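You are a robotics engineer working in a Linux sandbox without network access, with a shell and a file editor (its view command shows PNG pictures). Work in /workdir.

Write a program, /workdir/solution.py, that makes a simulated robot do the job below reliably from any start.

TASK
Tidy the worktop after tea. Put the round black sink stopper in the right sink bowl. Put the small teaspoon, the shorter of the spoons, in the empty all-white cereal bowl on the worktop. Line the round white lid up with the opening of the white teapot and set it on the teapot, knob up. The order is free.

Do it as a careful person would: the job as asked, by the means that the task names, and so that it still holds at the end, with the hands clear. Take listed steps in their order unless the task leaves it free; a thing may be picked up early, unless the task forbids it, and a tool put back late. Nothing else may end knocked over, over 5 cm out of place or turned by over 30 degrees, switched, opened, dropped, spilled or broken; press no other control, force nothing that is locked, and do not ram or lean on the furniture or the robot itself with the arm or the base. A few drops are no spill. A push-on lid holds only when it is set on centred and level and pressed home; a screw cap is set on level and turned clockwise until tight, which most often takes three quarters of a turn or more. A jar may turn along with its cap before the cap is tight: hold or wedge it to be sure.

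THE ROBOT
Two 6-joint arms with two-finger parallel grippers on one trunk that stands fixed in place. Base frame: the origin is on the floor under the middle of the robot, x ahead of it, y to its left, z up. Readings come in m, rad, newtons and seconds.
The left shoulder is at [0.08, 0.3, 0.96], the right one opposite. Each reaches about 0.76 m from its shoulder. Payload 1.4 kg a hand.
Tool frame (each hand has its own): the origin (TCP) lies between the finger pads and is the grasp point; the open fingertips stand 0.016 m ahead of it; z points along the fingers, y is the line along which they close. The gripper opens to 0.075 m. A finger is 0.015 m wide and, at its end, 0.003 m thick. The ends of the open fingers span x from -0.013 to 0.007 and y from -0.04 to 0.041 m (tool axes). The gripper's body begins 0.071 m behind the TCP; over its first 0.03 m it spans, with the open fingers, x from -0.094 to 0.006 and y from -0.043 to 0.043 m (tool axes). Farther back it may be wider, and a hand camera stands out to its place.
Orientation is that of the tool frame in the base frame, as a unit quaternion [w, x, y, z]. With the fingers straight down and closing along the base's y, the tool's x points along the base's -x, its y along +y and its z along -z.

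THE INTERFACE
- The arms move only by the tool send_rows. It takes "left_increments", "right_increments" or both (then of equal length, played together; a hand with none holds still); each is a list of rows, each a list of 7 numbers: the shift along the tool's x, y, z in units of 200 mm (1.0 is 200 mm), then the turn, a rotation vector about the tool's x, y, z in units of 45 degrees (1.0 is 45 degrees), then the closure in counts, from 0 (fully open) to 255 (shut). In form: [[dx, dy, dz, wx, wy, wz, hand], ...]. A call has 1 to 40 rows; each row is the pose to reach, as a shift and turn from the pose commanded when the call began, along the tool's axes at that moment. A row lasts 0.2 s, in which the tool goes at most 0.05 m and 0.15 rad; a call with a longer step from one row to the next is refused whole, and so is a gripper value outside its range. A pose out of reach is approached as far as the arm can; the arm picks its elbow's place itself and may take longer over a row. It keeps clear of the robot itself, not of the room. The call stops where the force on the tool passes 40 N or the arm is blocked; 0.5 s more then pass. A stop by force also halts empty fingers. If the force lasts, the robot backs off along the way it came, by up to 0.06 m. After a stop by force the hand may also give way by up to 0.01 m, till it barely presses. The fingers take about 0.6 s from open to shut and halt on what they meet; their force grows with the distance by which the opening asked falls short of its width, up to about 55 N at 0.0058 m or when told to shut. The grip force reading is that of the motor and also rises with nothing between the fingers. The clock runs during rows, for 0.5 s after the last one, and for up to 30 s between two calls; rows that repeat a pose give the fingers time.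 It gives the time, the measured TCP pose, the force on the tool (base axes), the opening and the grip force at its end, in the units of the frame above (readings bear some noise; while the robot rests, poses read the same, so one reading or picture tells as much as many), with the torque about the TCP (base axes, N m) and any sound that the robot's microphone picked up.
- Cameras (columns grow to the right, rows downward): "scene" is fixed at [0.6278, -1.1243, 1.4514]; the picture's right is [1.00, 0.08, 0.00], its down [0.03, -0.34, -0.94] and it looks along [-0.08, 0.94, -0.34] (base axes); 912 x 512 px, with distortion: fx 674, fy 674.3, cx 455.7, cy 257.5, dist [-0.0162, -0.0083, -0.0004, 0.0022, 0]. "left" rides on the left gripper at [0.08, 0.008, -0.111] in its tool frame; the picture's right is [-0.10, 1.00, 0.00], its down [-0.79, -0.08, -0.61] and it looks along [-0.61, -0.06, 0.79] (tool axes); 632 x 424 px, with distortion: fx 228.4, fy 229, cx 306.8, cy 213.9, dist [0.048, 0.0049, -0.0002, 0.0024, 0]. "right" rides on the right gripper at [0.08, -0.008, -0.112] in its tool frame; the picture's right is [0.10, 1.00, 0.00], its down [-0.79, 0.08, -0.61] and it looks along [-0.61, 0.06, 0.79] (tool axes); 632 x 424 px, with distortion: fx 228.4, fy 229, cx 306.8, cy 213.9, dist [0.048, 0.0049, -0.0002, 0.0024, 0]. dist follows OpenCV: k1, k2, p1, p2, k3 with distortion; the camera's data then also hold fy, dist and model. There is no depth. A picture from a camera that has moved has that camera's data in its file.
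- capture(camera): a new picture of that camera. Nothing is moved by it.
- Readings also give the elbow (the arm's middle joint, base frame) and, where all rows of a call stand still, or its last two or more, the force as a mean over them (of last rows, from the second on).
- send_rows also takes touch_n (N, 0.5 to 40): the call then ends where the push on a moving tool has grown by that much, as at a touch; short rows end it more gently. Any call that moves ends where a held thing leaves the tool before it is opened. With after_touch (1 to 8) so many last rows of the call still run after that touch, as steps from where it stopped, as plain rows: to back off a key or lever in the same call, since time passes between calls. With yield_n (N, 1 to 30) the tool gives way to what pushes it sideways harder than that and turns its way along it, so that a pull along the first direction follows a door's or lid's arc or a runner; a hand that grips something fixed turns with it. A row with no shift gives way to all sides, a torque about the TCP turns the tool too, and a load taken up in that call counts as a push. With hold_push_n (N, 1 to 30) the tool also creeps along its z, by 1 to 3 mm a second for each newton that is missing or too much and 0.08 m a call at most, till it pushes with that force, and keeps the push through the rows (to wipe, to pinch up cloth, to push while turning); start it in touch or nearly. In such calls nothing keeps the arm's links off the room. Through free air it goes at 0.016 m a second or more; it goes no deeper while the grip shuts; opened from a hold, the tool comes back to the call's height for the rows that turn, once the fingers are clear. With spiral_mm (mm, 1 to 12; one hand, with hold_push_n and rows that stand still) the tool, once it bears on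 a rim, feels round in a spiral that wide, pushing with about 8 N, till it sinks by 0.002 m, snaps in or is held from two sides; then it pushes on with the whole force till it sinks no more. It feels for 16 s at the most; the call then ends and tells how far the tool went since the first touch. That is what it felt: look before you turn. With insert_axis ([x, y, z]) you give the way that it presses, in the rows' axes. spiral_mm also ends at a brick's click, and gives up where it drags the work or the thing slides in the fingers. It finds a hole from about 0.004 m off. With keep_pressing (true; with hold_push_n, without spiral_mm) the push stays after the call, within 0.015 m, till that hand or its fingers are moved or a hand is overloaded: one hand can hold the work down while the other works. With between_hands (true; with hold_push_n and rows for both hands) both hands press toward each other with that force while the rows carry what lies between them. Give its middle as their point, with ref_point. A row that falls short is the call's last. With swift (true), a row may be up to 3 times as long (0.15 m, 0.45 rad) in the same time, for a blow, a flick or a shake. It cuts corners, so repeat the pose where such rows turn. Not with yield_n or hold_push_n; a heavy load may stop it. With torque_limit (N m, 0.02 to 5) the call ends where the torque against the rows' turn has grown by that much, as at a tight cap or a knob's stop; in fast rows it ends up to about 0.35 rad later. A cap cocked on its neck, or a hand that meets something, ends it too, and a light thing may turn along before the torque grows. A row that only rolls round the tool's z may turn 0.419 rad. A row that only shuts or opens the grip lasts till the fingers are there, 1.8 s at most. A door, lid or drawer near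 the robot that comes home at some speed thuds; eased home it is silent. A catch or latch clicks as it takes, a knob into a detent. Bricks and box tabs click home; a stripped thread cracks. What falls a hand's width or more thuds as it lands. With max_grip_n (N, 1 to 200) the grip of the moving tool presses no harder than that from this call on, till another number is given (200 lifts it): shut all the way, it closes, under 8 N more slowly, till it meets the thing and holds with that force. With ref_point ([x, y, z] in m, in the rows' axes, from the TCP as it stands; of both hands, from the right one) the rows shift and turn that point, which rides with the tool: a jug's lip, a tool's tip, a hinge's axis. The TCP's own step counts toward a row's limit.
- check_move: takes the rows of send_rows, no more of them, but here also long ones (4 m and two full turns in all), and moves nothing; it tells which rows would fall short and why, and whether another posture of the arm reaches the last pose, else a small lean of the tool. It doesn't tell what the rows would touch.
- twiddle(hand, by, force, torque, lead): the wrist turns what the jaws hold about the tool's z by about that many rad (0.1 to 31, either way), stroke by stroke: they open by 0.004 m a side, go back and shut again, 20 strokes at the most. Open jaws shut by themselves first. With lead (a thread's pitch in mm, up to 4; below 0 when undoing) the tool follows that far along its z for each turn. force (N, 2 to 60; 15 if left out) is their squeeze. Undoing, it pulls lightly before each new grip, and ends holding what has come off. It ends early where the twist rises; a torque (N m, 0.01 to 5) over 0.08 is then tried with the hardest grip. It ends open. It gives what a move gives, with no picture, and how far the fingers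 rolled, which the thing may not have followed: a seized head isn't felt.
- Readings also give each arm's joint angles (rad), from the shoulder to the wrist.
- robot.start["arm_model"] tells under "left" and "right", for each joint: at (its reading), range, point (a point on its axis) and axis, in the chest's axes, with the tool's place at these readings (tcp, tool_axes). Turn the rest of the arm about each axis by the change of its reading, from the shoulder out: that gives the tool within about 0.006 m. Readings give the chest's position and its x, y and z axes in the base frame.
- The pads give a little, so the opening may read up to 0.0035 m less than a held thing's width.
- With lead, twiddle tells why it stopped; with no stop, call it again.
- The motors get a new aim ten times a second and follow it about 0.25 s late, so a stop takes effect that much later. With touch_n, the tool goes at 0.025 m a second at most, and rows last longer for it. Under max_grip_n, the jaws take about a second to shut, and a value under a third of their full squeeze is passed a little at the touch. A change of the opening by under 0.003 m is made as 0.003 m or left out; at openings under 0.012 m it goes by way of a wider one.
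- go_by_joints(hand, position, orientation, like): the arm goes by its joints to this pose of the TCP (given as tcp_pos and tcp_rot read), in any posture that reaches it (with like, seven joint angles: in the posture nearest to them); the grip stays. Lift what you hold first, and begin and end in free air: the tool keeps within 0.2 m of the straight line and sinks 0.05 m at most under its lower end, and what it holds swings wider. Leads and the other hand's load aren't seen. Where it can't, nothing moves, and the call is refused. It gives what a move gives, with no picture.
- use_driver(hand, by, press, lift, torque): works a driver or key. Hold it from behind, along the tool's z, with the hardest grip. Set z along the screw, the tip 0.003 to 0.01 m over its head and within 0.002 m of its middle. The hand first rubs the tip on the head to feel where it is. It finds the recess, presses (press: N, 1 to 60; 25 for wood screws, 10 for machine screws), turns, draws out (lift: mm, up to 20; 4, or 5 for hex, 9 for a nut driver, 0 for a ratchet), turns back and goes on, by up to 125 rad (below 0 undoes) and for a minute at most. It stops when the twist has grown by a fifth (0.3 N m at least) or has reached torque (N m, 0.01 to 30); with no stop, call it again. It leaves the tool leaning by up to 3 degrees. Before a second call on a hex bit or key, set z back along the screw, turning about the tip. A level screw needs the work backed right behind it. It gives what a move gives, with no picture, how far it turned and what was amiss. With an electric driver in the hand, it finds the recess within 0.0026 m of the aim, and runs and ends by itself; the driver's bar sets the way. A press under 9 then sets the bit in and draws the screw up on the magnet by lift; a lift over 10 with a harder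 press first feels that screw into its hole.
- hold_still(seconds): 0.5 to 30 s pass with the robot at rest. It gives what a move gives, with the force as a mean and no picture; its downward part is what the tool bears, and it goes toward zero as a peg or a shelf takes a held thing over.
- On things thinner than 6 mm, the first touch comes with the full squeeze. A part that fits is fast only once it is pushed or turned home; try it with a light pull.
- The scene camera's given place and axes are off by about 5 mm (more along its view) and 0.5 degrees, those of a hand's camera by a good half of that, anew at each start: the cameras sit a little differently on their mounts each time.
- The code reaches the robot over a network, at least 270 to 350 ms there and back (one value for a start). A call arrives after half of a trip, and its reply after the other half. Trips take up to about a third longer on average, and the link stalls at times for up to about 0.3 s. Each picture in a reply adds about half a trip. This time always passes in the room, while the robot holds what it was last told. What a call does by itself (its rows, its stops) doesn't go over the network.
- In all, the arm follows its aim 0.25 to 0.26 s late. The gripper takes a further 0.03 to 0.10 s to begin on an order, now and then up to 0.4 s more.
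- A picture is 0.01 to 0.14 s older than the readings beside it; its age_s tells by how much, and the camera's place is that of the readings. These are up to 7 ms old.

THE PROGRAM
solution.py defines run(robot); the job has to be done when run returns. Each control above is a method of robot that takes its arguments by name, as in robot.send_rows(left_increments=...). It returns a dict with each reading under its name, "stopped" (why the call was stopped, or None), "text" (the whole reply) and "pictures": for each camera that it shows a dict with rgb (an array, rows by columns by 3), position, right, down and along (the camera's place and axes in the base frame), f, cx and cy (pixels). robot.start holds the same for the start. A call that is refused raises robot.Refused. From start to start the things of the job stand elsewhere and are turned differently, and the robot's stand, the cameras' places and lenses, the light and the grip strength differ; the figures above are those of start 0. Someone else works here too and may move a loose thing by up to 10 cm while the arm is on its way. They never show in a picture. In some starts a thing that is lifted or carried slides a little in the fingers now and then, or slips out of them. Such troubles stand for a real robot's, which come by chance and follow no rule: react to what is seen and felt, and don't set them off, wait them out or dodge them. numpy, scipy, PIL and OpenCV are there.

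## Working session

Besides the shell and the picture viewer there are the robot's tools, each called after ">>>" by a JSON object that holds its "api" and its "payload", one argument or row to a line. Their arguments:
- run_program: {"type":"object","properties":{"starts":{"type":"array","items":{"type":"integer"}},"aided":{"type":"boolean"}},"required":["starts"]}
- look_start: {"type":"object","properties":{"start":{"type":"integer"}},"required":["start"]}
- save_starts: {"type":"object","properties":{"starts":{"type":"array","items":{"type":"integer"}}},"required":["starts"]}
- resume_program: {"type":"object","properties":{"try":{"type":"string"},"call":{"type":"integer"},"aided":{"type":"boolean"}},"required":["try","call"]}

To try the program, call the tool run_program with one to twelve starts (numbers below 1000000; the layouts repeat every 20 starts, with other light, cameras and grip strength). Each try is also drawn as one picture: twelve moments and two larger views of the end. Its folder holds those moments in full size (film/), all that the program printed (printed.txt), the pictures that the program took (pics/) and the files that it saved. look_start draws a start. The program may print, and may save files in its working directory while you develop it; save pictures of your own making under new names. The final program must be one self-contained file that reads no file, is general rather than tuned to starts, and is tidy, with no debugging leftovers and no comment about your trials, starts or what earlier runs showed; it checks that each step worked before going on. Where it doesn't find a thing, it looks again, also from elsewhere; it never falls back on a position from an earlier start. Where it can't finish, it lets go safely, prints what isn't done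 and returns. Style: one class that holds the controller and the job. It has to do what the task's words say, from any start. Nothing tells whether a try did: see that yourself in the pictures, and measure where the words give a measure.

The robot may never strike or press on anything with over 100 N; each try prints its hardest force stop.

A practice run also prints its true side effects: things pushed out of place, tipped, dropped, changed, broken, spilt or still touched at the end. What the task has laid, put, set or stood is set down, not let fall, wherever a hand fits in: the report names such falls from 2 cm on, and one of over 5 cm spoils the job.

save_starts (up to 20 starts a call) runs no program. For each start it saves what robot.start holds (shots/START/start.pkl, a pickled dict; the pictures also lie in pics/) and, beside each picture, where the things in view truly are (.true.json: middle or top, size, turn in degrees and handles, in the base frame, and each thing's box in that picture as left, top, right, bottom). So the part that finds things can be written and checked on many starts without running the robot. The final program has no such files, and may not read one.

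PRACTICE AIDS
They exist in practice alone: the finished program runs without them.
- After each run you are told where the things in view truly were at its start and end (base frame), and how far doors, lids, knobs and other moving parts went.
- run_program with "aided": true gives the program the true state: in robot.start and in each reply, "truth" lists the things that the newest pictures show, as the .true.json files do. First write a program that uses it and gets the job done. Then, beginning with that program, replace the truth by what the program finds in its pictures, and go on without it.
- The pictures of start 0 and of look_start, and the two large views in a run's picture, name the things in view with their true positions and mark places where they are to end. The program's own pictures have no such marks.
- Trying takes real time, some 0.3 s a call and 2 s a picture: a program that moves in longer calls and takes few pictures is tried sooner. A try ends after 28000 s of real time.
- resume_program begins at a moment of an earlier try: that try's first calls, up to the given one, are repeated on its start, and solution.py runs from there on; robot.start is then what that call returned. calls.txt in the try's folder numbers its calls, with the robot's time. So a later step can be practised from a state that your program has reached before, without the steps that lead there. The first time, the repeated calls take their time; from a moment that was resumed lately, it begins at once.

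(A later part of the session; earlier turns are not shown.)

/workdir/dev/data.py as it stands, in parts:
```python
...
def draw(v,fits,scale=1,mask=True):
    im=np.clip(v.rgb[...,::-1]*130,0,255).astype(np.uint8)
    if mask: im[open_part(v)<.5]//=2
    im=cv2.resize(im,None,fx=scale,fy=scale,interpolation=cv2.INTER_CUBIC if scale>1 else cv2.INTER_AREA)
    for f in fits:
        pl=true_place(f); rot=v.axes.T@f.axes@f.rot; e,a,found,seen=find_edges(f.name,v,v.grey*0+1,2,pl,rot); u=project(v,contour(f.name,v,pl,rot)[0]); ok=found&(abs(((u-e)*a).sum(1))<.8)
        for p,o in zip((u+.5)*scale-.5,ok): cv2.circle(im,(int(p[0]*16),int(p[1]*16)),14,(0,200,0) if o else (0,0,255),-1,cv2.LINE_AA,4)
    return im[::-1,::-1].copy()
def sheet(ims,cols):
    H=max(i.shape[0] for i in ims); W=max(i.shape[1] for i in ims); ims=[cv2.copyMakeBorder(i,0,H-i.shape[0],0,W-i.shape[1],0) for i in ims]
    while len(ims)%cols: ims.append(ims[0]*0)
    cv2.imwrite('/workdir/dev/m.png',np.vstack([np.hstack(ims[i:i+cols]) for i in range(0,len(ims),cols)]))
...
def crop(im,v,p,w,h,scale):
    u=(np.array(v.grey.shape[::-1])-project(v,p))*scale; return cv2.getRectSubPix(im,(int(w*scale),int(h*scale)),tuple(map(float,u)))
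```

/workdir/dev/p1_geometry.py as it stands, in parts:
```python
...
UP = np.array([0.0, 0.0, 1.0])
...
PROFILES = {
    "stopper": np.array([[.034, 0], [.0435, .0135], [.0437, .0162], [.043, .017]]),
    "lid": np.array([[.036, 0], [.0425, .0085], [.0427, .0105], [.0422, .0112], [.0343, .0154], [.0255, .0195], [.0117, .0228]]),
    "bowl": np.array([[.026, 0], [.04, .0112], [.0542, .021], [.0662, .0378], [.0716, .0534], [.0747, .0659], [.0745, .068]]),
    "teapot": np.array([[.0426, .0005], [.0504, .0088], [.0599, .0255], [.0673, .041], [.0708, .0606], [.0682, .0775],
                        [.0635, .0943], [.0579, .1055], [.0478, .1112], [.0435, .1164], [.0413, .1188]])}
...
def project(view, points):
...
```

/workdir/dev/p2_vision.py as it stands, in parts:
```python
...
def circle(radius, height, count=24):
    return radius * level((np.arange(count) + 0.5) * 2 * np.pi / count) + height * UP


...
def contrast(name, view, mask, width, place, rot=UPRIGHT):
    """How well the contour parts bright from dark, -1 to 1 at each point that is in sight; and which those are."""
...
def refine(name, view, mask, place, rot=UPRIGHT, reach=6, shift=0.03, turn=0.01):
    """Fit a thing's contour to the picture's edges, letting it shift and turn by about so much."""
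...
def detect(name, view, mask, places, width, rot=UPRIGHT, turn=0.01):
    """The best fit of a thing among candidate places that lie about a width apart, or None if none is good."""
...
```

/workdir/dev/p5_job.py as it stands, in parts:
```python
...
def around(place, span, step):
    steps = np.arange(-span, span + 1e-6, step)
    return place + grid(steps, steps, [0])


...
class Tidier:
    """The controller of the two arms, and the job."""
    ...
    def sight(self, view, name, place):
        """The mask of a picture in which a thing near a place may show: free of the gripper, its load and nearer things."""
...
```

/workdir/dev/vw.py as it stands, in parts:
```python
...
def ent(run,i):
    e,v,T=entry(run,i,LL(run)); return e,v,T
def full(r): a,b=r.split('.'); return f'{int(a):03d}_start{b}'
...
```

>>> {"api": "run_program", "payload": {
  "starts": [8,9,10,0,1,3,6,11],
  "aided": true
}}

```text
start 8: the program ran to its end; ended at 316 s after 147 calls; force stops 0; side effects: none; picture: runs/020_start8/film.png
truly, at the start (base frame, m): sink stopper middle [0.431, 0.184, 0.918], turned 134.0 degrees; teaspoon middle [0.515, -0.164, 0.917], turned -92.0 degrees; cereal bowl middle [0.66, -0.201, 0.944], turned 94.0 degrees; teapot lid middle [0.457, -0.025, 0.93], turned 9.0 degrees; teapot middle [0.696, -0.01, 0.969], turned 0.0 degrees; dishwasher program dial middle [0.39, -0.221, 0.777], turned to 0.0 degrees (shut 0.0, open 240.0); dishwasher power button middle [0.399, -0.163, 0.771], slid to -0.0 (shut 0.0, open 0.002); dishwasher start button middle [0.399, -0.499, 0.771], slid to -0.0 (shut 0.0, open 0.002); dirty mug middle [0.53, -0.518, 0.957], turned -90.0 degrees; right sink cupboard door middle [0.411, 0.219,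 0.495], turned to 0.0 degrees (shut 0.0, open 100.0); dirty mug middle [0.51, -0.668, 0.957], turned -90.0 degrees; dirty fork middle [0.672, -0.49, 0.921], turned -86.0 degrees; dishwasher door middle [0.436, -0.261, 0.467], turned to -0.0 degrees (shut 0.0, open 88.0)
truly, at the end (base frame, m): sink stopper middle [0.596, 0.313, 0.694], turned 165.0 degrees; right sink bowl top [0.675, 0.277, 0.686], turned -90.0 degrees; teaspoon middle [0.687, -0.188, 0.957], turned -130.0 degrees; cereal bowl middle [0.659, -0.202, 0.944], turned 94.0 degrees; teapot lid middle [0.7, -0.011, 1.039], turned 45.0 degrees; teapot middle [0.696, -0.01, 0.969], turned 0.0 degrees; dirty mug middle [0.53, -0.518, 0.957], turned -90.0 degrees; dishwasher start button middle [0.399, -0.499, 0.771], slid to -0.0 (shut 0.0, open 0.002); dishwasher program dial middle [0.39, -0.221, 0.777], turned to 0.0 degrees (shut 0.0, open 240.0); dishwasher power button middle [0.399, -0.163, 0.771], slid to -0.0 (shut 0.0, open 0.002); dirty mug middle [0.51, -0.668, 0.957], turned -90.0 degrees
truly, parts that move: dishwasher program dial turns from 0 (shut) to 240 (open) degrees: 0 at the start, 0 to 0 on the way, 0 at the end; dishwasher power button slides from 0 (shut) to 2 (open) mm: -0 at the start, -0 to -0 on the way, -0 at the end; dishwasher start button slides from 0 (shut) to 2 (open) mm: -0 at the start, -0 to -0 on the way, -0 at the end; right sink cupboard door turns from 0 (shut) to 100 (open) degrees: 0 at the start, 0 to 0 on the way, 0 at the end; dishwasher door turns from 0 (shut) to 88 (open) degrees: -0 at the start, -0 to -0 on the way, -0 at the end; tap spout turns from -50 (shut) to 50 (open) degrees: 50 at the start, 50 to 50 on the way, 50 at the end; soap pump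 slides from 0 (shut) to 14 (open) mm: -0 at the start, -0 to -0 on the way, -0 at the end; soap pump collar turns from 0 (shut) to 70 (open) degrees: 0 at the start, 0 to 0 on the way, 0 at the end
Done.

start 9: the program ran to its end; ended at 417 s after 185 calls; force stops 0; side effects: none; picture: runs/020_start9/film.png
truly, at the start (base frame, m): sink stopper middle [0.368, 0.083, 0.918], turned -172.0 degrees; teaspoon middle [0.393, -0.267, 0.917], turned -166.0 degrees; cereal bowl middle [0.585, -0.313, 0.944], turned -59.0 degrees; teapot lid middle [0.368, -0.164, 0.93], turned 89.0 degrees; teapot middle [0.642, -0.069, 0.969], turned -5.0 degrees; dirty mug middle [0.48, -0.618, 0.957], turned -90.0 degrees; dishwasher program dial middle [0.34, -0.321, 0.777], turned to 0.0 degrees (shut 0.0, open 240.0); dishwasher start button middle [0.349, -0.599, 0.771], slid to -0.0 (shut 0.0, open 0.002); dishwasher power button middle [0.349, -0.263, 0.771], slid to -0.0 (shut 0.0, open 0.002); dirty mug middle [0.46, -0.768, 0.957], turned -90.0 degrees; dirty fork middle [0.622, -0.59, 0.921], turned -86.0 degrees; white bowl middle [0.537, 0.515, 0.723], turned -90.0 degrees
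truly, at the end (base frame, m): sink stopper middle [0.54, 0.138, 0.694], turned -164.0 degrees; teaspoon middle [0.609, -0.328, 0.958], turned 126.0 degrees; cereal bowl middle [0.585, -0.313, 0.944], turned -59.0 degrees; teapot lid middle [0.645, -0.069, 1.039], turned 106.0 degrees; teapot middle [0.642, -0.069, 0.969], turned -5.0 degrees; dishwasher program dial middle [0.34, -0.321, 0.777], turned to 0.0 degrees (shut 0.0, open 240.0); dishwasher power button middle [0.349, -0.263, 0.771], slid to -0.0 (shut 0.0, open 0.002); dirty mug middle [0.48, -0.618, 0.957], turned -90.0 degrees; dishwasher start button middle [0.349, -0.599, 0.771], slid to -0.0 (shut 0.0, open 0.002); dirty mug middle [0.46, -0.768, 0.957], turned -90.0 degrees
truly, parts that move: dishwasher program dial turns from 0 (shut) to 240 (open) degrees: 0 at the start, 0 to 0 on the way, 0 at the end; dishwasher start button slides from 0 (shut) to 2 (open) mm: -0 at the start, -0 to -0 on the way, -0 at the end; dishwasher power button slides from 0 (shut) to 2 (open) mm: -0 at the start, -0 to -0 on the way, -0 at the end; disposer button slides from 0 (shut) to 6 (open) mm: -0 at the start, -0 to -0 on the way, -0 at the end; tap spout turns from -50 (shut) to 50 (open) degrees: 50 at the start, 50 to 50 on the way, 50 at the end; tap lever turns from 0 (shut) to 30 (open) degrees: 0 at the start, 0 to 0 on the way, 0 at the end; soap pump slides from 0 (shut) to 14 (open) mm: -0 at the start, -0 to -0 on the way, -0 at the end; tap heat knob turns from 0 (shut) to 60 (open) degrees: 0 at the start, 0 to 0 on the way, 0 at the end
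Done.

start 10: the program ran to its end; ended at 310 s after 142 calls; force stops 0; side effects: none; picture: runs/020_start10/film.png
truly, at the start (base frame, m): sink stopper middle [0.421, 0.276, 0.918], turned -163.0 degrees; teaspoon middle [0.452, -0.228, 0.917], turned -119.0 degrees; cereal bowl middle [0.646, -0.27, 0.944], turned 82.0 degrees; teapot lid middle [0.445, -0.005, 0.93], turned -161.0 degrees; teapot middle [0.739, -0.061, 0.969], turned 176.0 degrees; dishwasher program dial middle [0.39, -0.271, 0.777], turned to 0.0 degrees (shut 0.0, open 240.0); dishwasher start button middle [0.399, -0.549, 0.771], slid to -0.0 (shut 0.0, open 0.002); dirty mug middle [0.53, -0.568, 0.957], turned -90.0 degrees; right sink cupboard door middle [0.411, 0.169, 0.495], turned to 0.0 degrees (shut 0.0, open 100.0); dishwasher door middle [0.436, -0.311, 0.467], turned to -0.0 degrees (shut 0.0, open 88.0)
truly, at the end (base frame, m): sink stopper middle [0.598, 0.188, 0.694], turned -165.0 degrees; right sink bowl top [0.675, 0.227, 0.686], turned -90.0 degrees; cereal bowl middle [0.646, -0.27, 0.944], turned 82.0 degrees; teapot lid middle [0.735, -0.064, 1.039], turned -125.0 degrees; teapot middle [0.739, -0.061, 0.969], turned 176.0 degrees; dishwasher program dial middle [0.39, -0.271, 0.777], turned to 0.0 degrees (shut 0.0, open 240.0); dirty mug middle [0.53, -0.568, 0.957], turned -90.0 degrees; dishwasher power button middle [0.399, -0.213, 0.771], slid to -0.0 (shut 0.0, open 0.002); dishwasher start button middle [0.399, -0.549, 0.771], slid to -0.0 (shut 0.0, open 0.002); dirty mug middle [0.51, -0.718, 0.957], turned -90.0 degrees
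truly, parts that move: dishwasher program dial turns from 0 (shut) to 240 (open) degrees: 0 at the start, 0 to 0 on the way, 0 at the end; dishwasher start button slides from 0 (shut) to 2 (open) mm: -0 at the start, -0 to -0 on the way, -0 at the end; right sink cupboard door turns from 0 (shut) to 100 (open) degrees: 0 at the start, 0 to 0 on the way, 0 at the end; dishwasher door turns from 0 (shut) to 88 (open) degrees: -0 at the start, -0 to -0 on the way, -0 at the end; disposer button slides from 0 (shut) to 6 (open) mm: -0 at the start, -0 to -0 on the way, -0 at the end; dishwasher power button slides from 0 (shut) to 2 (open) mm: -0 at the start, -0 to -0 on the way, -0 at the end; tap spout turns from -50 (shut) to 50 (open) degrees: 50 at the start, 50 to 50 on the way, 50 at the end; tap lever turns from 0 (shut) to 30 (open) degrees: 0 at the start, 0 to 0 on the way, 0 at the end
Done.

start 0: the program ran to its end; ended at 324 s after 146 calls; force stops 0; side effects: none; picture: runs/020_start0/film.png
truly, at the start (base frame, m): sink stopper middle [0.427, 0.199, 0.918], turned 68.0 degrees; teaspoon middle [0.532, -0.207, 0.917], turned -73.0 degrees; cereal bowl middle [0.7, -0.18, 0.944], turned -90.0 degrees; teapot lid middle [0.436, -0.019, 0.93], turned -46.0 degrees; teapot middle [0.696, -0.01, 0.969], turned 0.0 degrees; dishwasher program dial middle [0.39, -0.221, 0.777], turned to 0.0 degrees (shut 0.0, open 240.0); dishwasher power button middle [0.399, -0.163, 0.771], slid to -0.0 (shut 0.0, open 0.002); dishwasher start button middle [0.399, -0.499, 0.771], slid to -0.0 (shut 0.0, open 0.002); dirty mug middle [0.53, -0.518, 0.957], turned -90.0 degrees; right sink cupboard door middle [0.411, 0.219, 0.495], turned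 to 0.0 degrees (shut 0.0, open 100.0); dirty mug middle [0.51, -0.668, 0.957], turned -90.0 degrees; dirty fork middle [0.672, -0.49, 0.921], turned -86.0 degrees; dishwasher door middle [0.436, -0.261, 0.467], turned to -0.0 degrees (shut 0.0, open 88.0)
truly, at the end (base frame, m): sink stopper middle [0.604, 0.278, 0.694], turned -179.0 degrees; right sink bowl top [0.675, 0.277, 0.686], turned -90.0 degrees; teaspoon middle [0.728, -0.174, 0.958], turned -154.0 degrees; cereal bowl middle [0.7, -0.18, 0.944], turned -90.0 degrees; teapot lid middle [0.7, -0.012, 1.039], turned -22.0 degrees; teapot middle [0.697, -0.01, 0.969], turned 1.0 degrees; dirty mug middle [0.53, -0.518, 0.957], turned -90.0 degrees; dishwasher start button middle [0.399, -0.499, 0.771], slid to -0.0 (shut 0.0, open 0.002); dishwasher program dial middle [0.39, -0.221, 0.777], turned to 0.0 degrees (shut 0.0, open 240.0); dishwasher power button middle [0.399, -0.163, 0.771], slid to -0.0 (shut 0.0, open 0.002); dirty mug middle [0.51, -0.668, 0.957], turned -90.0 degrees
truly, parts that move: dishwasher program dial turns from 0 (shut) to 240 (open) degrees: 0 at the start, 0 to 0 on the way, 0 at the end; dishwasher power button slides from 0 (shut) to 2 (open) mm: -0 at the start, -0 to -0 on the way, -0 at the end; dishwasher start button slides from 0 (shut) to 2 (open) mm: -0 at the start, -0 to -0 on the way, -0 at the end; right sink cupboard door turns from 0 (shut) to 100 (open) degrees: 0 at the start, 0 to 0 on the way, 0 at the end; dishwasher door turns from 0 (shut) to 88 (open) degrees: -0 at the start, -0 to -0 on the way, -0 at the end; tap spout turns from -50 (shut) to 50 (open) degrees: 50 at the start, 50 to 50 on the way, 50 at the end; soap pump slides from 0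 (shut) to 14 (open) mm: -0 at the start, -0 to -0 on the way, -0 at the end; soap pump collar turns from 0 (shut) to 70 (open) degrees: 0 at the start, 0 to 0 on the way, 0 at the end
Done.

start 1: the program ran to its end; ended at 321 s after 148 calls; force stops 0; side effects: none; picture: runs/020_start1/film.png
truly, at the start (base frame, m): sink stopper middle [0.387, 0.188, 0.918], turned 49.0 degrees; teaspoon middle [0.398, -0.267, 0.917], turned 45.0 degrees; cereal bowl middle [0.583, -0.292, 0.944], turned -44.0 degrees; teapot lid middle [0.417, -0.08, 0.93], turned 56.0 degrees; teapot middle [0.646, -0.06, 0.969], turned 0.0 degrees; dirty mug middle [0.48, -0.568, 0.957], turned -90.0 degrees; dishwasher start button middle [0.349, -0.549, 0.771], slid to -0.0 (shut 0.0, open 0.002); dishwasher program dial middle [0.34, -0.271, 0.777], turned to 0.0 degrees (shut 0.0, open 240.0); dirty mug middle [0.46, -0.718, 0.957], turned -90.0 degrees; dishwasher power button middle [0.349, -0.213, 0.771], slid to -0.0 (shut 0.0, open 0.002)
truly, at the end (base frame, m): sink stopper middle [0.546, 0.185, 0.694], turned 15.0 degrees; right sink bowl top [0.625, 0.227, 0.686], turned -90.0 degrees; teaspoon middle [0.555, -0.29, 0.957], turned -3.0 degrees; cereal bowl middle [0.583, -0.292, 0.944], turned -44.0 degrees; teapot lid middle [0.652, -0.059, 1.039], turned 44.0 degrees; teapot middle [0.646, -0.06, 0.969], turned 0.0 degrees; dirty mug middle [0.48, -0.568, 0.957], turned -90.0 degrees; dishwasher program dial middle [0.34, -0.271, 0.777], turned to 0.0 degrees (shut 0.0, open 240.0); dishwasher power button middle [0.349, -0.213, 0.771], slid to -0.0 (shut 0.0, open 0.002); dishwasher start button middle [0.349, -0.549, 0.771], slid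 to -0.0 (shut 0.0, open 0.002); dirty mug middle [0.46, -0.718, 0.957], turned -90.0 degrees; dirty fork middle [0.622, -0.54, 0.921], turned -86.0 degrees
truly, parts that move: dishwasher start button slides from 0 (shut) to 2 (open) mm: -0 at the start, -0 to -0 on the way, -0 at the end; dishwasher program dial turns from 0 (shut) to 240 (open) degrees: 0 at the start, 0 to 0 on the way, 0 at the end; dishwasher power button slides from 0 (shut) to 2 (open) mm: -0 at the start, -0 to -0 on the way, -0 at the end; disposer button slides from 0 (shut) to 6 (open) mm: -0 at the start, -0 to -0 on the way, -0 at the end; tap spout turns from -50 (shut) to 50 (open) degrees: 50 at the start, 50 to 50 on the way, 50 at the end; soap pump slides from 0 (shut) to 14 (open) mm: -0 at the start, -0 to -0 on the way, -0 at the end; tap lever turns from 0 (shut) to 30 (open) degrees: 0 at the start, 0 to 0 on the way, 0 at the end; soap pump collar turns from 0 (shut) to 70 (open) degrees: 0 at the start, 0 to 0 on the way, 0 at the end
Done.

start 3: the program ran to its end; ended at 294 s after 135 calls; force stops 0; side effects: none; picture: runs/020_start3/film.png
truly, at the start (base frame, m): sink stopper middle [0.367, 0.234, 0.918], turned 175.0 degrees; teaspoon middle [0.428, -0.215, 0.917], turned -113.0 degrees; cereal bowl middle [0.586, -0.308, 0.944], turned -143.0 degrees; teapot lid middle [0.408, 0.067, 0.93], turned -133.0 degrees; teapot middle [0.709, -0.071, 0.969], turned -2.0 degrees; dirty mug middle [0.48, -0.568, 0.957], turned -90.0 degrees; dishwasher start button middle [0.349, -0.549, 0.771], slid to -0.0 (shut 0.0, open 0.002); dishwasher program dial middle [0.34, -0.271, 0.777], turned to 0.0 degrees (shut 0.0, open 240.0); dirty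 mug middle [0.46, -0.718, 0.957], turned -90.0 degrees; dishwasher power button middle [0.349, -0.213, 0.771], slid to -0.0 (shut 0.0, open 0.002); dirty fork middle [0.622, -0.54, 0.921], turned -86.0 degrees
truly, at the end (base frame, m): sink stopper middle [0.541, 0.227, 0.694], turned -180.0 degrees; right sink bowl top [0.625, 0.227, 0.686], turned -90.0 degrees; teaspoon middle [0.608, -0.289, 0.957], turned -135.0 degrees; cereal bowl middle [0.586, -0.308, 0.944], turned -143.0 degrees; teapot lid middle [0.714, -0.071, 1.039], turned -113.0 degrees; teapot middle [0.71, -0.071, 0.969], turned -1.0 degrees; dirty mug middle [0.48, -0.568, 0.957], turned -90.0 degrees; dishwasher program dial middle [0.34, -0.271, 0.777], turned to 0.0 degrees (shut 0.0, open 240.0); dishwasher power button middle [0.349, -0.213, 0.771], slid to -0.0 (shut 0.0, open 0.002); dishwasher start button middle [0.349, -0.549, 0.771], slid to -0.0 (shut 0.0, open 0.002); dirty mug middle [0.46, -0.718, 0.957], turned -90.0 degrees; dirty fork middle [0.622, -0.54, 0.921], turned -86.0 degrees
truly, parts that move: dishwasher start button slides from 0 (shut) to 2 (open) mm: -0 at the start, -0 to -0 on the way, -0 at the end; dishwasher program dial turns from 0 (shut) to 240 (open) degrees: 0 at the start, 0 to 0 on the way, 0 at the end; dishwasher power button slides from 0 (shut) to 2 (open) mm: -0 at the start, -0 to -0 on the way, -0 at the end; disposer button slides from 0 (shut) to 6 (open) mm: -0 at the start, -0 to -0 on the way, -0 at the end; tap spout turns from -50 (shut) to 50 (open) degrees: 50 at the start, 50 to 50 on the way, 50 at the end; tap lever turns from 0 (shut) to 30 (open) degrees: 0 at the start, 0 to 0 on the way, 0 at the end; soap pump slides from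 0 (shut) to 14 (open) mm: -0 at the start, -0 to -0 on the way, -0 at the end; soap pump collar turns from 0 (shut) to 70 (open) degrees: 0 at the start, 0 to 0 on the way, 0 at the end
Done.

start 6: the program ran to its end; ended at 1006 s after 434 calls; force stops 0; side effects: none; picture: runs/020_start6/film.png
truly, at the start (base frame, m): sink stopper middle [0.479, 0.287, 0.918], turned 57.0 degrees; teaspoon middle [0.472, -0.263, 0.917], turned -74.0 degrees; cereal bowl middle [0.689, -0.246, 0.944], turned 85.0 degrees; teapot lid middle [0.526, 0.014, 0.93], turned 163.0 degrees; teapot middle [0.739, -0.027, 0.969], turned -12.0 degrees; dishwasher program dial middle [0.44, -0.271, 0.777], turned to 0.0 degrees (shut 0.0, open 240.0); dishwasher power button middle [0.449, -0.213, 0.771], slid to -0.0 (shut 0.0, open 0.002); dishwasher start button middle [0.449, -0.549, 0.771], slid to -0.0 (shut 0.0, open 0.002); dirty mug middle [0.58, -0.568, 0.957], turned -90.0 degrees; right sink cupboard door middle [0.461, 0.169, 0.495], turned to 0.0 degrees (shut 0.0, open 100.0)
truly, at the end (base frame, m): sink stopper middle [0.649, 0.198, 0.694], turned 35.0 degrees; right sink bowl top [0.725, 0.227, 0.686], turned -90.0 degrees; teaspoon middle [0.614, -0.243, 0.917], turned -112.0 degrees; cereal bowl middle [0.689, -0.246, 0.944], turned 85.0 degrees; teapot lid middle [0.743, -0.031, 1.039], turned -166.0 degrees; teapot middle [0.74, -0.028, 0.969], turned -12.0 degrees; dishwasher program dial middle [0.44, -0.271, 0.777], turned to 0.0 degrees (shut 0.0, open 240.0); dishwasher power button middle [0.449, -0.213, 0.771], slid to -0.0 (shut 0.0, open 0.002); dirty mug middle [0.58, -0.568, 0.957], turned -90.0 degrees; dishwasher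 start button middle [0.449, -0.549, 0.771], slid to -0.0 (shut 0.0, open 0.002)
truly, parts that move: dishwasher program dial turns from 0 (shut) to 240 (open) degrees: 0 at the start, 0 to 0 on the way, 0 at the end; dishwasher power button slides from 0 (shut) to 2 (open) mm: -0 at the start, -0 to -0 on the way, -0 at the end; dishwasher start button slides from 0 (shut) to 2 (open) mm: -0 at the start, -0 to -0 on the way, -0 at the end; right sink cupboard door turns from 0 (shut) to 100 (open) degrees: 0 at the start, 0 to 0 on the way, 0 at the end; tap lever turns from 0 (shut) to 30 (open) degrees: 0 at the start, 0 to 0 on the way, 0 at the end; tap heat knob turns from 0 (shut) to 60 (open) degrees: 0 at the start, 0 to 0 on the way, 0 at the end; soap pump slides from 0 (shut) to 14 (open) mm: -0 at the start, -0 to -0 on the way, -0 at the end; soap pump collar turns from 0 (shut) to 70 (open) degrees: 0 at the start, 0 to 0 on the way, 0 at the end
Trouble: stopped in row 12 (right hand): the held thing left the tool; the commanded pose is now the measured one.
Trouble: the spoon does not show in the bowl.
Trouble: the spoon was not found.
Trouble: the spoon was not found.
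Trouble: the spoon was not found.
Trouble: a pose is out of reach.
Trouble: the spoon was not found.
Trouble: stopped in row 5 (right hand): the held thing left the tool; the commanded pose is now the measured one.
Trouble: the lid is not on the teapot yet.
Trouble: the lid has turned in the fingers.
Trouble: the lid is not on the teapot yet.
Not done: the teaspoon is not in the bowl.

start 11: the program ran to its end; ended at 311 s after 146 calls; force stops 0; side effects: none; picture: runs/020_start11/film.png
truly, at the start (base frame, m): sink stopper middle [0.418, 0.281, 0.918], turned -171.0 degrees; teaspoon middle [0.468, -0.281, 0.917], turned -159.0 degrees; cereal bowl middle [0.65, -0.262, 0.944], turned 82.0 degrees; teapot lid middle [0.448, -0.039, 0.93], turned -86.0 degrees; teapot middle [0.696, -0.06, 0.969], turned 0.0 degrees; dishwasher program dial middle [0.39, -0.271, 0.777], turned to 0.0 degrees (shut 0.0, open 240.0); dishwasher start button middle [0.399, -0.549, 0.771], slid to -0.0 (shut 0.0, open 0.002); dirty mug middle [0.53, -0.568, 0.957], turned -90.0 degrees; left sink cupboard door middle [0.411, 0.523, 0.495], turned to 0.0 degrees (shut 0.0, open 88.0); dishwasher door middle [0.436, -0.311, 0.467], turned to -0.0 degrees (shut 0.0, open 88.0)
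truly, at the end (base frame, m): sink stopper middle [0.61, 0.187, 0.694], turned -165.0 degrees; right sink bowl top [0.675, 0.227, 0.686], turned -90.0 degrees; cereal bowl middle [0.65, -0.262, 0.944], turned 82.0 degrees; teapot lid middle [0.701, -0.062, 1.039], turned -47.0 degrees; teapot middle [0.696, -0.06, 0.969], turned 0.0 degrees; dishwasher program dial middle [0.39, -0.271, 0.777], turned to 0.0 degrees (shut 0.0, open 240.0); dirty mug middle [0.53, -0.568, 0.957], turned -90.0 degrees; dishwasher power button middle [0.399, -0.213, 0.771], slid to -0.0 (shut 0.0, open 0.002); dishwasher start button middle [0.399, -0.549, 0.771], slid to -0.0 (shut 0.0, open 0.002); dirty mug middle [0.51, -0.718, 0.957], turned -90.0 degrees
truly, parts that move: dishwasher program dial turns from 0 (shut) to 240 (open) degrees: 0 at the start, 0 to 0 on the way, 0 at the end; dishwasher start button slides from 0 (shut) to 2 (open) mm: -0 at the start, -0 to -0 on the way, -0 at the end; left sink cupboard door turns from 0 (shut) to 88 (open) degrees: 0 at the start, 0 to 0 on the way, 0 at the end; dishwasher door turns from 0 (shut) to 88 (open) degrees: -0 at the start, -0 to -0 on the way, -0 at the end; dishwasher power button slides from 0 (shut) to 2 (open) mm: -0 at the start, -0 to -0 on the way, -0 at the end; tap spout turns from -50 (shut) to 50 (open) degrees: 50 at the start, 50 to 50 on the way, 50 at the end; tap lever turns from 0 (shut) to 30 (open) degrees: 0 at the start, 0 to 0 on the way, 0 at the end; soap pump slides from 0 (shut) to 14 (open) mm: -0 at the start, -0 to -0 on the way, -0 at the end
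Done.
```

```bash
cd /workdir/runs; cut -c1-190 020_start6/trace.txt; echo; cut -c1-190 020_start9/trace.txt
```

```text
[28] survey 8 [0.736 0.222] teapot e[9,-7,1] yaw6 | bowl e[8,-8,0] | lid e[10,-4,0] | stopper e[13,-2,0] yaw0 | spoon e[5,-8,0] yaw-0
[30] look #8 l stopper e[14,-8,1] yaw-9 q0.82 d0.21
[33] look #9 l stopper e[15,-7,1] yaw-6 q0.74 d0.18
[43] lower 10 [0.1,-0.2,0.8] push [ 0  0 -7] F [0 0 3]
[44] grip 0.002
[54] lower 6 [3.7,-0.2,52.3] push [-10   3 -25] F [2 1 3]
   [59] TRUTH sink stopper [0.479, 0.287, 0.918] -> [0.649, 0.198, 0.694] 35.0 0
      dish q0.38 [-10.0,6.1,-10.4] tilt5.9
[63] look #11 r spoon e[4,-11,0] yaw-2 q0.54 d0.20
   [66] TRUTH teaspoon [0.472, -0.263, 0.917] -> [0.569, -0.257, 0.917] -91.0 13
[66] look #12 r spoon e[-2,-16,0] yaw2 q0.45 d0.21
[69] look #13 r spoon e[0,-11,0] yaw1 q0.56 d0.22
[72] look #14 r spoon e[1,-17,0] yaw-0 q0.64 d0.17
[82] lower 10 [-0.0,-0.6,0.3] push [ 0  1 -5] F [-11   1  -2]
[83] grip 0.0024
   [84] STOP tidy/bring_spoon/take/rise/follow/play stopped in row 12 (right hand): the held thing left the tool; the commanded pose is now the measured one []
[85] FAIL Trouble: stopped in row 12 (right hand): the held thing left the tool; the commanded pose is now the measured one.
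[88] FAIL Trouble: the spoon does not show in the bowl.
   [91] TRUTH teaspoon [0.569, -0.257, 0.917] -> [0.614, -0.243, 0.917] -112.0 18
[91] look #15 r spoon e[0,-21,0] yaw-5 q0.43 d0.22
[94] look #16 r spoon MISSED
[98] look #17 r spoon MISSED
[125] locate spoon NONE
[151] locate spoon NONE
[151] FAIL Trouble: the spoon was not found.
[177] locate spoon NONE
[203] locate spoon NONE
[203] FAIL Trouble: the spoon was not found.
[229] locate spoon NONE
[255] locate spoon NONE
[255] FAIL Trouble: the spoon was not found.
[268] FAIL Trouble: a pose is out of reach.
[294] locate spoon NONE
[320] locate spoon NONE
[320] FAIL Trouble: the spoon was not found.
[323] look #86 r lid e[10,-3,3] q0.82 d0.21
[336] lower 10 [-0.1,0.1,-0.3] push [ 0 -1 -5] F [ 0 -1  2]
[337] grip 0.0184
   [339] STOP tidy/bring_lid/line_up/peep/travel/follow/play stopped in row 5 (right hand): the held thing left the tool; the commanded pose is now the measured one []
[340] FAIL Trouble: stopped in row 5 (right hand): the held thing left the tool; the commanded pose is now the measured one.
[343] FAIL Trouble: the lid is not on the teapot yet.
   [345] TRUTH teapot lid [0.526, 0.014, 0.93] -> [0.516, 0.032, 0.93] 171.0 0
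[345] look #87 r lid e[9,0,2] q0.94 d0.19
[360] lower 12 [-0.0,0.4,-0.8] push [-1 -1 -6] F [0 0 2]
[361] grip 0.0188
[365] lid in hand #88 MISSED
      rim q0.57 [-1.6,-6.6,0.0] tilt0.7
[367] lid in hand #89 MISSED
[367] FAIL Trouble: the lid has turned in the fingers.
[381] lower 9 [0.5,0.8,15.3] push [ -1  -2 -18] F [-2 -2  2]
[385] FAIL Trouble: the lid is not on the teapot yet.
   [387] TRUTH teapot lid [0.741, -0.028, 1.053] -> [0.517, 0.034, 0.93] 166.0 0
[387] look #90 r lid e[10,3,4] q0.93 d0.21
[402] lower 12 [0.1,-0.1,-1.7] push [-1 -1 -5] F [0 0 1]
[403] grip 0.0184
[408] lid in hand #91 [4.1,1.0,-1.3] pitch-1 roll-1
      rim q0.59 [-13.9,-5.4,2.6] tilt2.4
[410] lid in hand #92 [1.7,-1.0,1.2] pitch-2 roll-0
[415] lower 5 [-0.2,-0.1,14.8] push [-2  1  4] F [ 0  0 -2]
[418] lid in hand #93 [-0.8,0.4,0.3] pitch-2 roll-0
      rim q0.59 [15.4,4.7,-1.4] tilt0.8
[420] lid in hand #94 [0.3,-0.2,-0.7] pitch-2 roll-0
[426] lower 6 [-0.1,0.8,8.5] push [-2 -2 -5] F [ 1  0 -2]
   [431] TRUTH teapot lid [0.744, -0.035, 1.065] -> [0.743, -0.031, 1.039] -166.0 0
      seam q0.87 [-0.3,-2.1,-1.5] tilt0.9
[434] end 1005.4 cpu 50 pics 96

[26] survey 8 [0.631 0.179] teapot e[7,1,1] yaw5 | bowl e[6,1,0] | lid e[6,0,0] | stopper e[6,1,0] yaw-5 | spoon e[10,0,0] yaw-0
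[28] look #8 l stopper e[7,-1,0] yaw-2 q0.76 d0.20
[31] look #9 l stopper e[9,0,0] yaw-2 q0.66 d0.19
[44] lower 13 [0.5,-0.4,3.0] push [ -4   2 -14] F [2 0 7]
[45] grip 0.0019
[57] lower 9 [1.3,-0.7,29.8] push [ -6   3 -22] F [ 4 -1  7]
   [62] TRUTH sink stopper [0.368, 0.083, 0.918] -> [0.54, 0.138, 0.694] -164.0 0
      dish q0.95 [2.6,-5.1,0.8] tilt1.2
   [66] TRUTH teaspoon [0.393, -0.267, 0.917] -> [0.427, -0.308, 0.917] -171.0 13
[66] look #11 r spoon e[5,-1,0] yaw0 q0.57 d0.21
[68] look #12 r spoon e[4,-3,0] yaw-0 q0.47 d0.21
[71] look #13 r spoon e[6,-4,0] yaw1 q0.58 d0.18
[82] lower 11 [0.2,-0.3,1.5] push [-1  1 -8] F [1 0 5]
[83] grip 0.005
[87] look #14 r bowl MISSED
[89] look #15 r bowl MISSED
[117] locate bowl e[5,2,0]
[120] look #24 r bowl e[5,0,1] q0.68 d0.27
[125] look #25 r bowl MISSED
[141] lower 15 [1.2,0.3,3.2] push [ -8  -1 -20] F [-1  0  2]
   [147] TRUTH teaspoon [0.604, -0.33, 1.027] -> [0.609, -0.328, 0.958] 126.0 89
[147] look #26 r bowl e[5,-2,0] q0.96 d0.27
      filled True s0.85
[151] look #27 l lid e[8,-2,5] q0.83 d0.21
[164] lower 10 [0.2,0.2,0.6] push [-1  0 -5] F [-1  1  2]
[165] grip 0.0186
[169] lid in hand #28 [1.3,0.1,5.0] pitch-11 roll0
      rim q0.75 [3.5,1.0,4.7] tilt0.8
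[171] lid in hand #29 [0.4,0.2,-0.4] pitch-11 roll0
[177] lower 6 [-0.8,-0.3,11.2] push [  0   1 -13] F [ 0 -1  2]
   [182] TRUTH teapot lid [0.64, -0.069, 1.06] -> [0.645, -0.069, 1.039] 106.0 0
      seam q0.91 [-4.1,-0.5,0.6] tilt0.5
[185] end 417.1 cpu 28 pics 31
```

View /workdir/runs/020_start6/film.png

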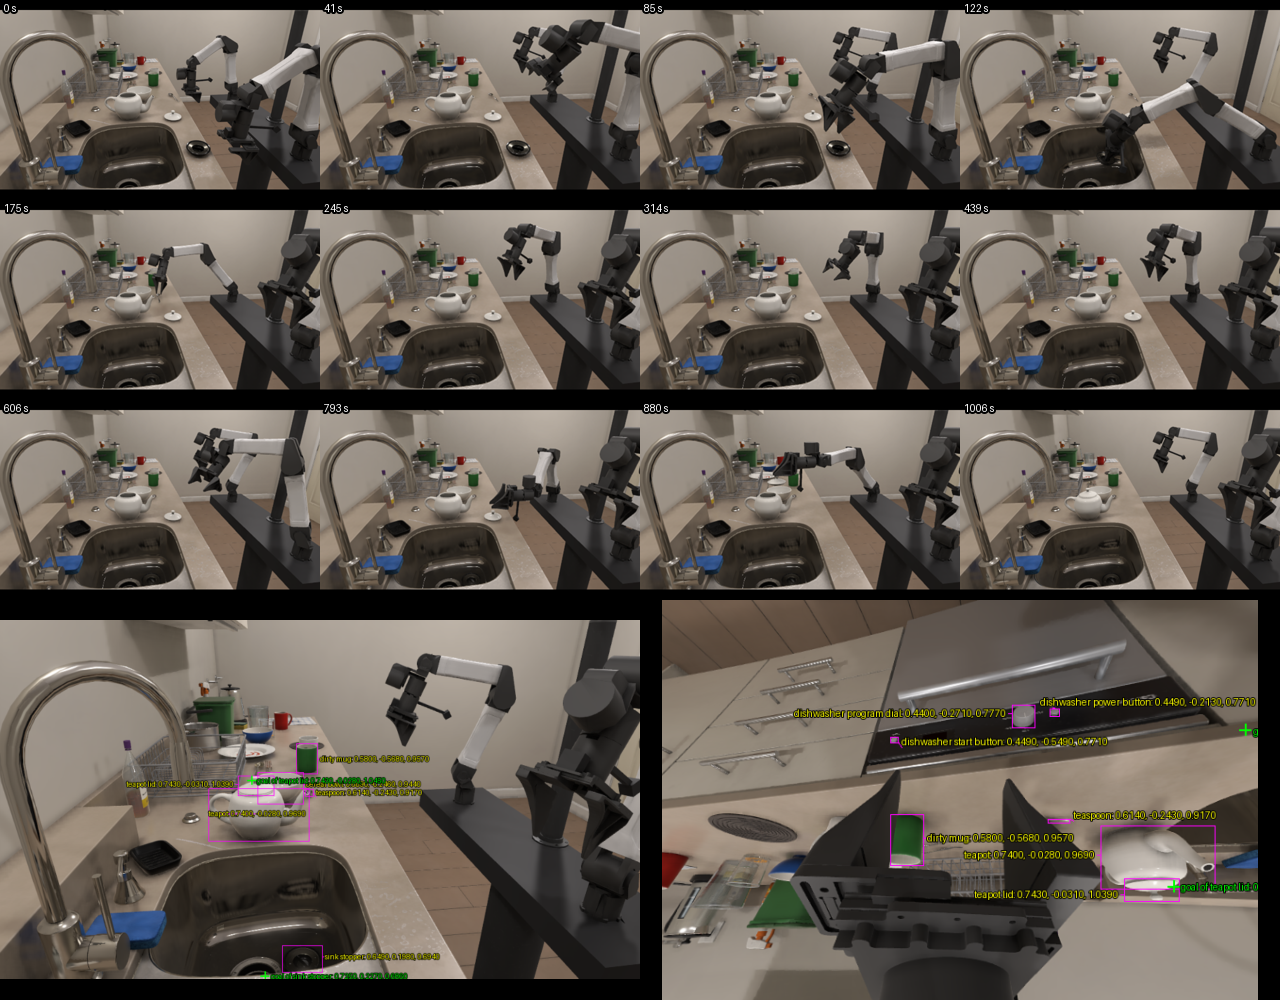

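```bash
cd /workdir/dev; python vw.py 3 0.67 20.6:14 20.6:15 20.6:16 20.6:17 20.6:20 20.6:21 20.9:14 20.9:15 20.9:25
```

```text
(no output)
```

View /workdir/dev/m.png

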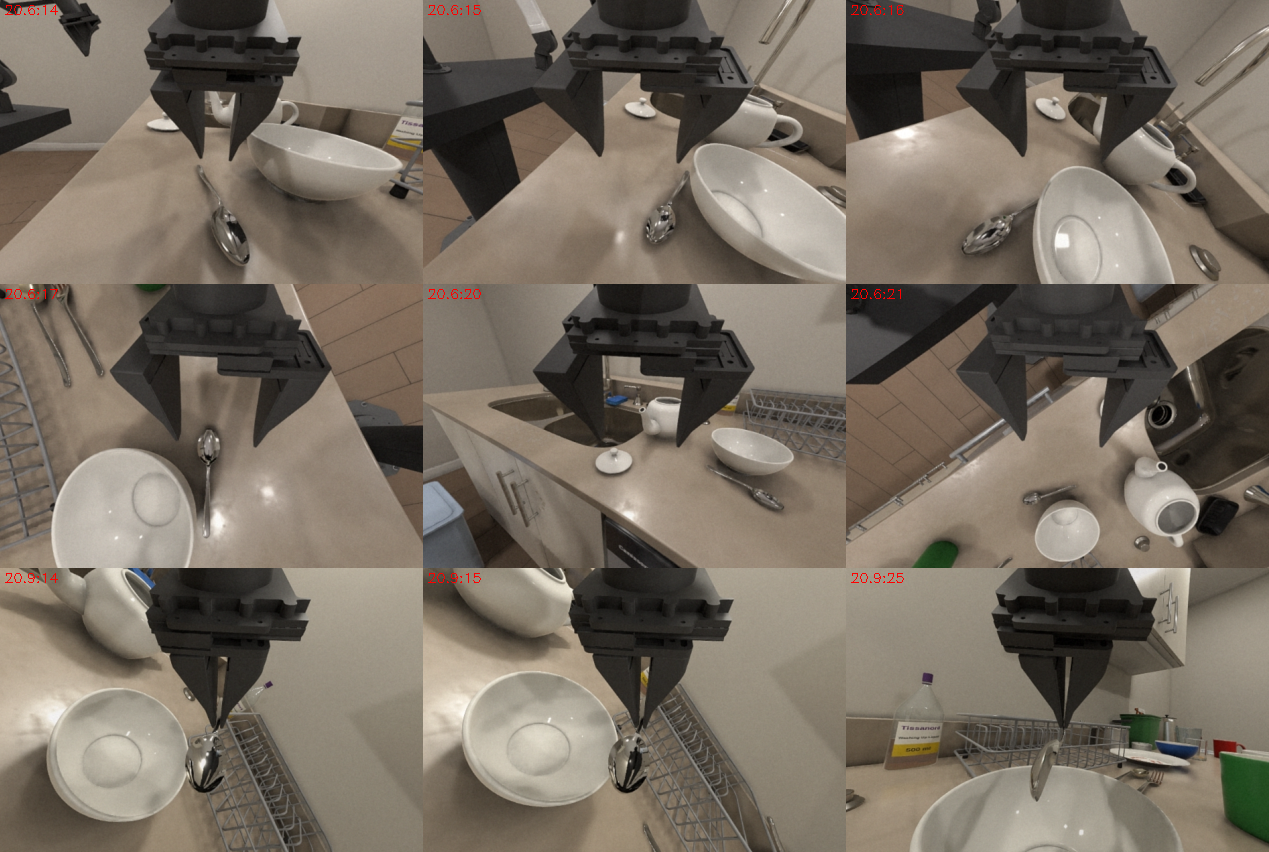

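```bash
cd /workdir/dev; cat > t35.py <<'E'
from vw import *
def job(run,i):
    e,v,T=ent(full(run),i); J=Tidier.__new__(Tidier); J.things=dict(e['things']); J.sink=e['sink']; J.released=e['placed']; return J,e,v,T
if __name__=='__main__':
  ims=[]
  for i in (14,15,24,25):
    J,e,v,T=job('20.9',i); b=J.things['bowl']; m=J.sight(v,'bowl',b.place)
    pl=around(b.place,.02,.005); sc=contrast('bowl',v,m,.005,pl)[0].mean(-1)
    f=refine('bowl',v,m,pl[sc.argmax()]); print(i,sc.max(),f.quality,f.seen,f.place-b.place,contrast('bowl',v,m,.004,f.place)[0].round(1))
    ims.append(draw(v,[f],1)); ims.append(cv2.cvtColor(np.clip(v.white*100,0,255).astype(np.uint8)[::-1,::-1],cv2.COLOR_GRAY2BGR))
  sheet([cv2.resize(i,None,fx=.66,fy=.66,interpolation=cv2.INTER_AREA) for i in ims[:6]],2)
E
python t35.py
```

```text
14 0.7282908 0.47973603205894355 0.9305555555555556 [-0.005 -0.003  0.005] [ 1.   1.   1.   0.   0.   0.   1.   0.9  1.   0.9  0.9  0.6  0.9  1.   1.   1.   1.   0.7 -0.9 -0.9  0.7  1.   1.   1.   1.   1.   1.   1.   1.   1.   1.   1. ]
15 0.6352386 0.3641335964202881 0.8888888888888888 [-0.003 -0.004  0.001] [ 1.   0.  -0.  -0.   0.   1.   1.   1.   0.9  0.8  0.   0.5  0.9  1.   1.   1.   1.   0.9  0.2 -0.2  1.   1.   1.   1.   1.   1.   1.   1.   1.   1.   1.   1. ]
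24 0.75770605 0.6850526332855225 1.0 [-0.    -0.002  0.001] [ 1.   1.   1.   1.   1.   1.   1.   1.   1.   1.   0.8  0.8  0.8  0.7  0.5 -0.1 -0.8 -0.8 -0.9 -0.3  0.9  1.   1.   1.   1.   1.   1.   1.   1.   1.   1.   1. ]
25 0.4569862 0.27497019586831584 0.5972222222222222 [ 0.001 -0.006 -0.   ] [ 0.6  0.5  0.9  0.2  0.1  0.7  1.   0.   0.   1.   1.   1.   1.   1.   0.9  1.   1.  -0.8 -0.5  0.   0.   0.   0.   0.   0.   0.   0.   0.   0.   0.   0.  -0.2]
```

View /workdir/dev/m.png

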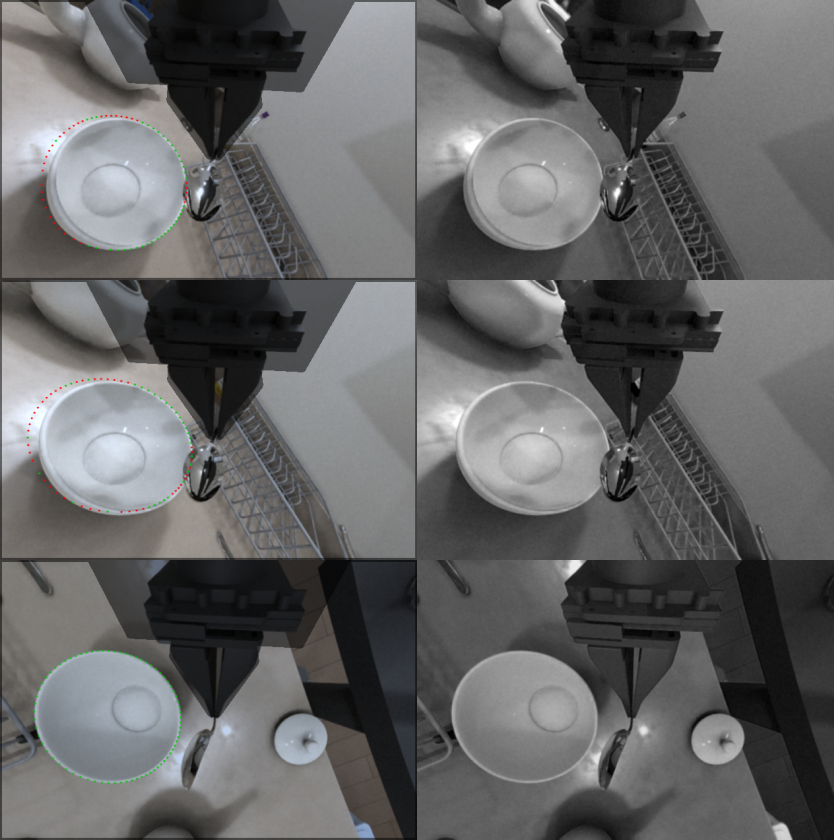

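```bash
cd /workdir/dev; grep -h -E "look #.* (bowl|teapot)" ../runs/0{17,20}_start*/trace.txt | awk '{print $5,$(NF-1),$NF}' | sort | tr '\n' ';'; echo; grep -E "MISSED|FAIL|OTHER|STOP|locate" ../runs/020_start{8,10,0,1,3,11}/trace.txt | cut -c1-150; cat > t36.py <<'E'
from t35 import *
ims=[]
for i in (14,15,24,25):
    J,e,v,T=job('20.9',i); b=J.things['bowl']; m=J.sight(v,'bowl',b.place)
    f=detect('bowl',v,m,around(b.place,.02,.005),.005); g=detect('bowl',v,m,around(b.place,.02,.002),.002)
    for f in(f,g):
        print(i,f and (f.quality,f.seen,f.place-b.place))
        if f: print('  ',[contrast('bowl',v,m,w,f.place,f.rot)[0].mean().round(2) for w in(.004,.002,.0012)])
    ims.append(crop(draw(v,[f] if f else [],1.2),v,b.place+.05*UP,300,260,1.2))
sheet(ims,4)
E
python t36.py
```

```text
bowl bowl MISSED;bowl bowl MISSED;bowl bowl MISSED;bowl q0.68 d0.25;bowl q0.68 d0.27;bowl q0.68 d0.27;bowl q0.69 d0.28;bowl q0.71 d0.26;bowl q0.72 d0.28;bowl q0.74 d0.17;bowl q0.76 d0.23;bowl q0.76 d0.26;bowl q0.80 d0.26;bowl q0.81 d0.26;bowl q0.82 d0.26;bowl q0.82 d0.26;bowl q0.83 d0.25;bowl q0.84 d0.28;bowl q0.85 d0.25;bowl q0.85 d0.29;bowl q0.88 d0.26;bowl q0.90 d0.17;bowl q0.91 d0.29;bowl q0.92 d0.23;bowl q0.92 d0.24;bowl q0.92 d0.25;bowl q0.93 d0.16;bowl q0.95 d0.27;bowl q0.96 d0.16;bowl q0.96 d0.18;bowl q0.96 d0.22;bowl q0.96 d0.27;bowl q0.97 d0.16;bowl q1.00 d0.16;bowl q1.00 d0.18;teapot q0.75 d0.30;teapot q0.75 d0.31;teapot q0.79 d0.32;teapot q0.85 d0.30;
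../runs/020_start1/trace.txt:   [58] STOP tidy/bring_stopper/put/let_go/grip/grip/play None [('left hand out of reach, approached as far as the arm ca
14 (np.float64(0.4504218668405138), np.float64(0.9305555555555556), array([ 0.   , -0.003,  0.001]))
   [np.float32(0.5), np.float32(0.78), np.float32(0.71)]
14 (np.float64(0.4236741137148729), np.float64(0.9305555555555556), array([ 0.   , -0.002,  0.002]))
   [np.float32(0.49), np.float32(0.73), np.float32(0.81)]
15 None
15 None
24 (np.float64(0.6844480037689209), np.float64(1.0), array([-0.   , -0.002,  0.001]))
   [np.float32(0.68), np.float32(0.93), np.float32(0.97)]
24 (np.float64(0.6836612224578857), np.float64(1.0), array([-0.   , -0.002,  0.001]))
   [np.float32(0.68), np.float32(0.93), np.float32(0.97)]
25 (np.float64(0.5821142196655273), np.float64(0.5833333333333334), array([ 0.001, -0.002, -0.   ]))
   [np.float32(0.31), np.float32(0.43), np.float32(0.48)]
25 (np.float64(0.5777498133042279), np.float64(0.5833333333333334), array([ 0.001, -0.002, -0.   ]))
   [np.float32(0.31), np.float32(0.43), np.float32(0.48)]
```

View /workdir/dev/m.png

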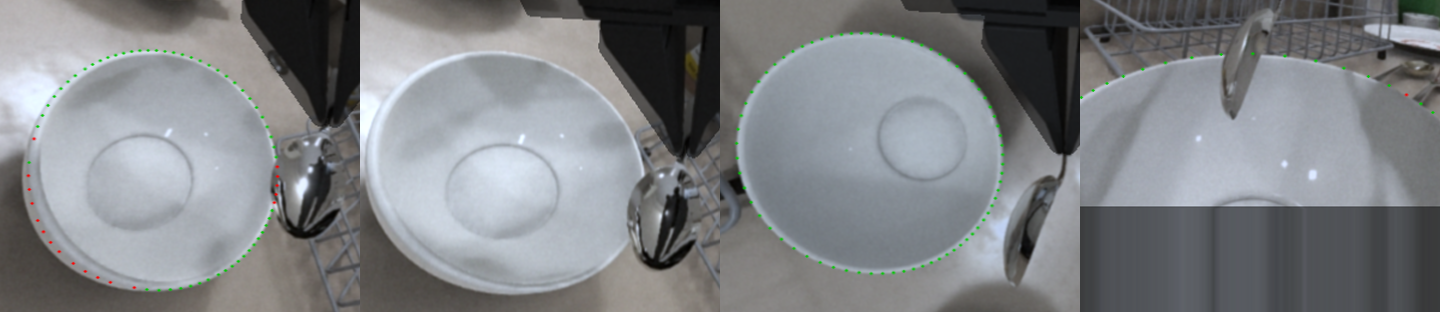

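```bash
cd /workdir/dev; cat > t36.py <<'E'
from t35 import *
ims=[]
for i in (14,15):
    J,e,v,T=job('20.9',i); b=J.things['bowl']; print(v.pos-b.place,T['bowl'], e['pic']['age_s'])
    im=raw(e,2.4)[::-1,::-1].copy()
    for r,h in PROFILES['bowl']:
        for p in project(v,circle(r,h,60)+b.place+[0,-.003,0]): cv2.circle(im,tuple(int(x) for x in (p+.5)*2.4*16),14,(0,0,255),-1,cv2.LINE_AA,4)
    ims.append(crop(im[::-1,::-1].copy(),v,b.place+.05*UP,270,240,2.4))
sheet(ims,2)
E
python t36.py
```

```text
[-0.127 -0.046  0.23 ] {'name': 'cereal bowl', 'centre': [0.585, -0.313, 0.944], 'size': [0.15, 0.148, 0.068], 'yaw': -59.0, 'tilt': 0, 'foot_top_z': [0.91, 0.978]} 0.049
[-0.12  -0.045  0.216] {'name': 'cereal bowl', 'centre': [0.585, -0.313, 0.944], 'size': [0.15, 0.148, 0.068], 'yaw': -59.0, 'tilt': 0, 'foot_top_z': [0.91, 0.978]} 0.024
```

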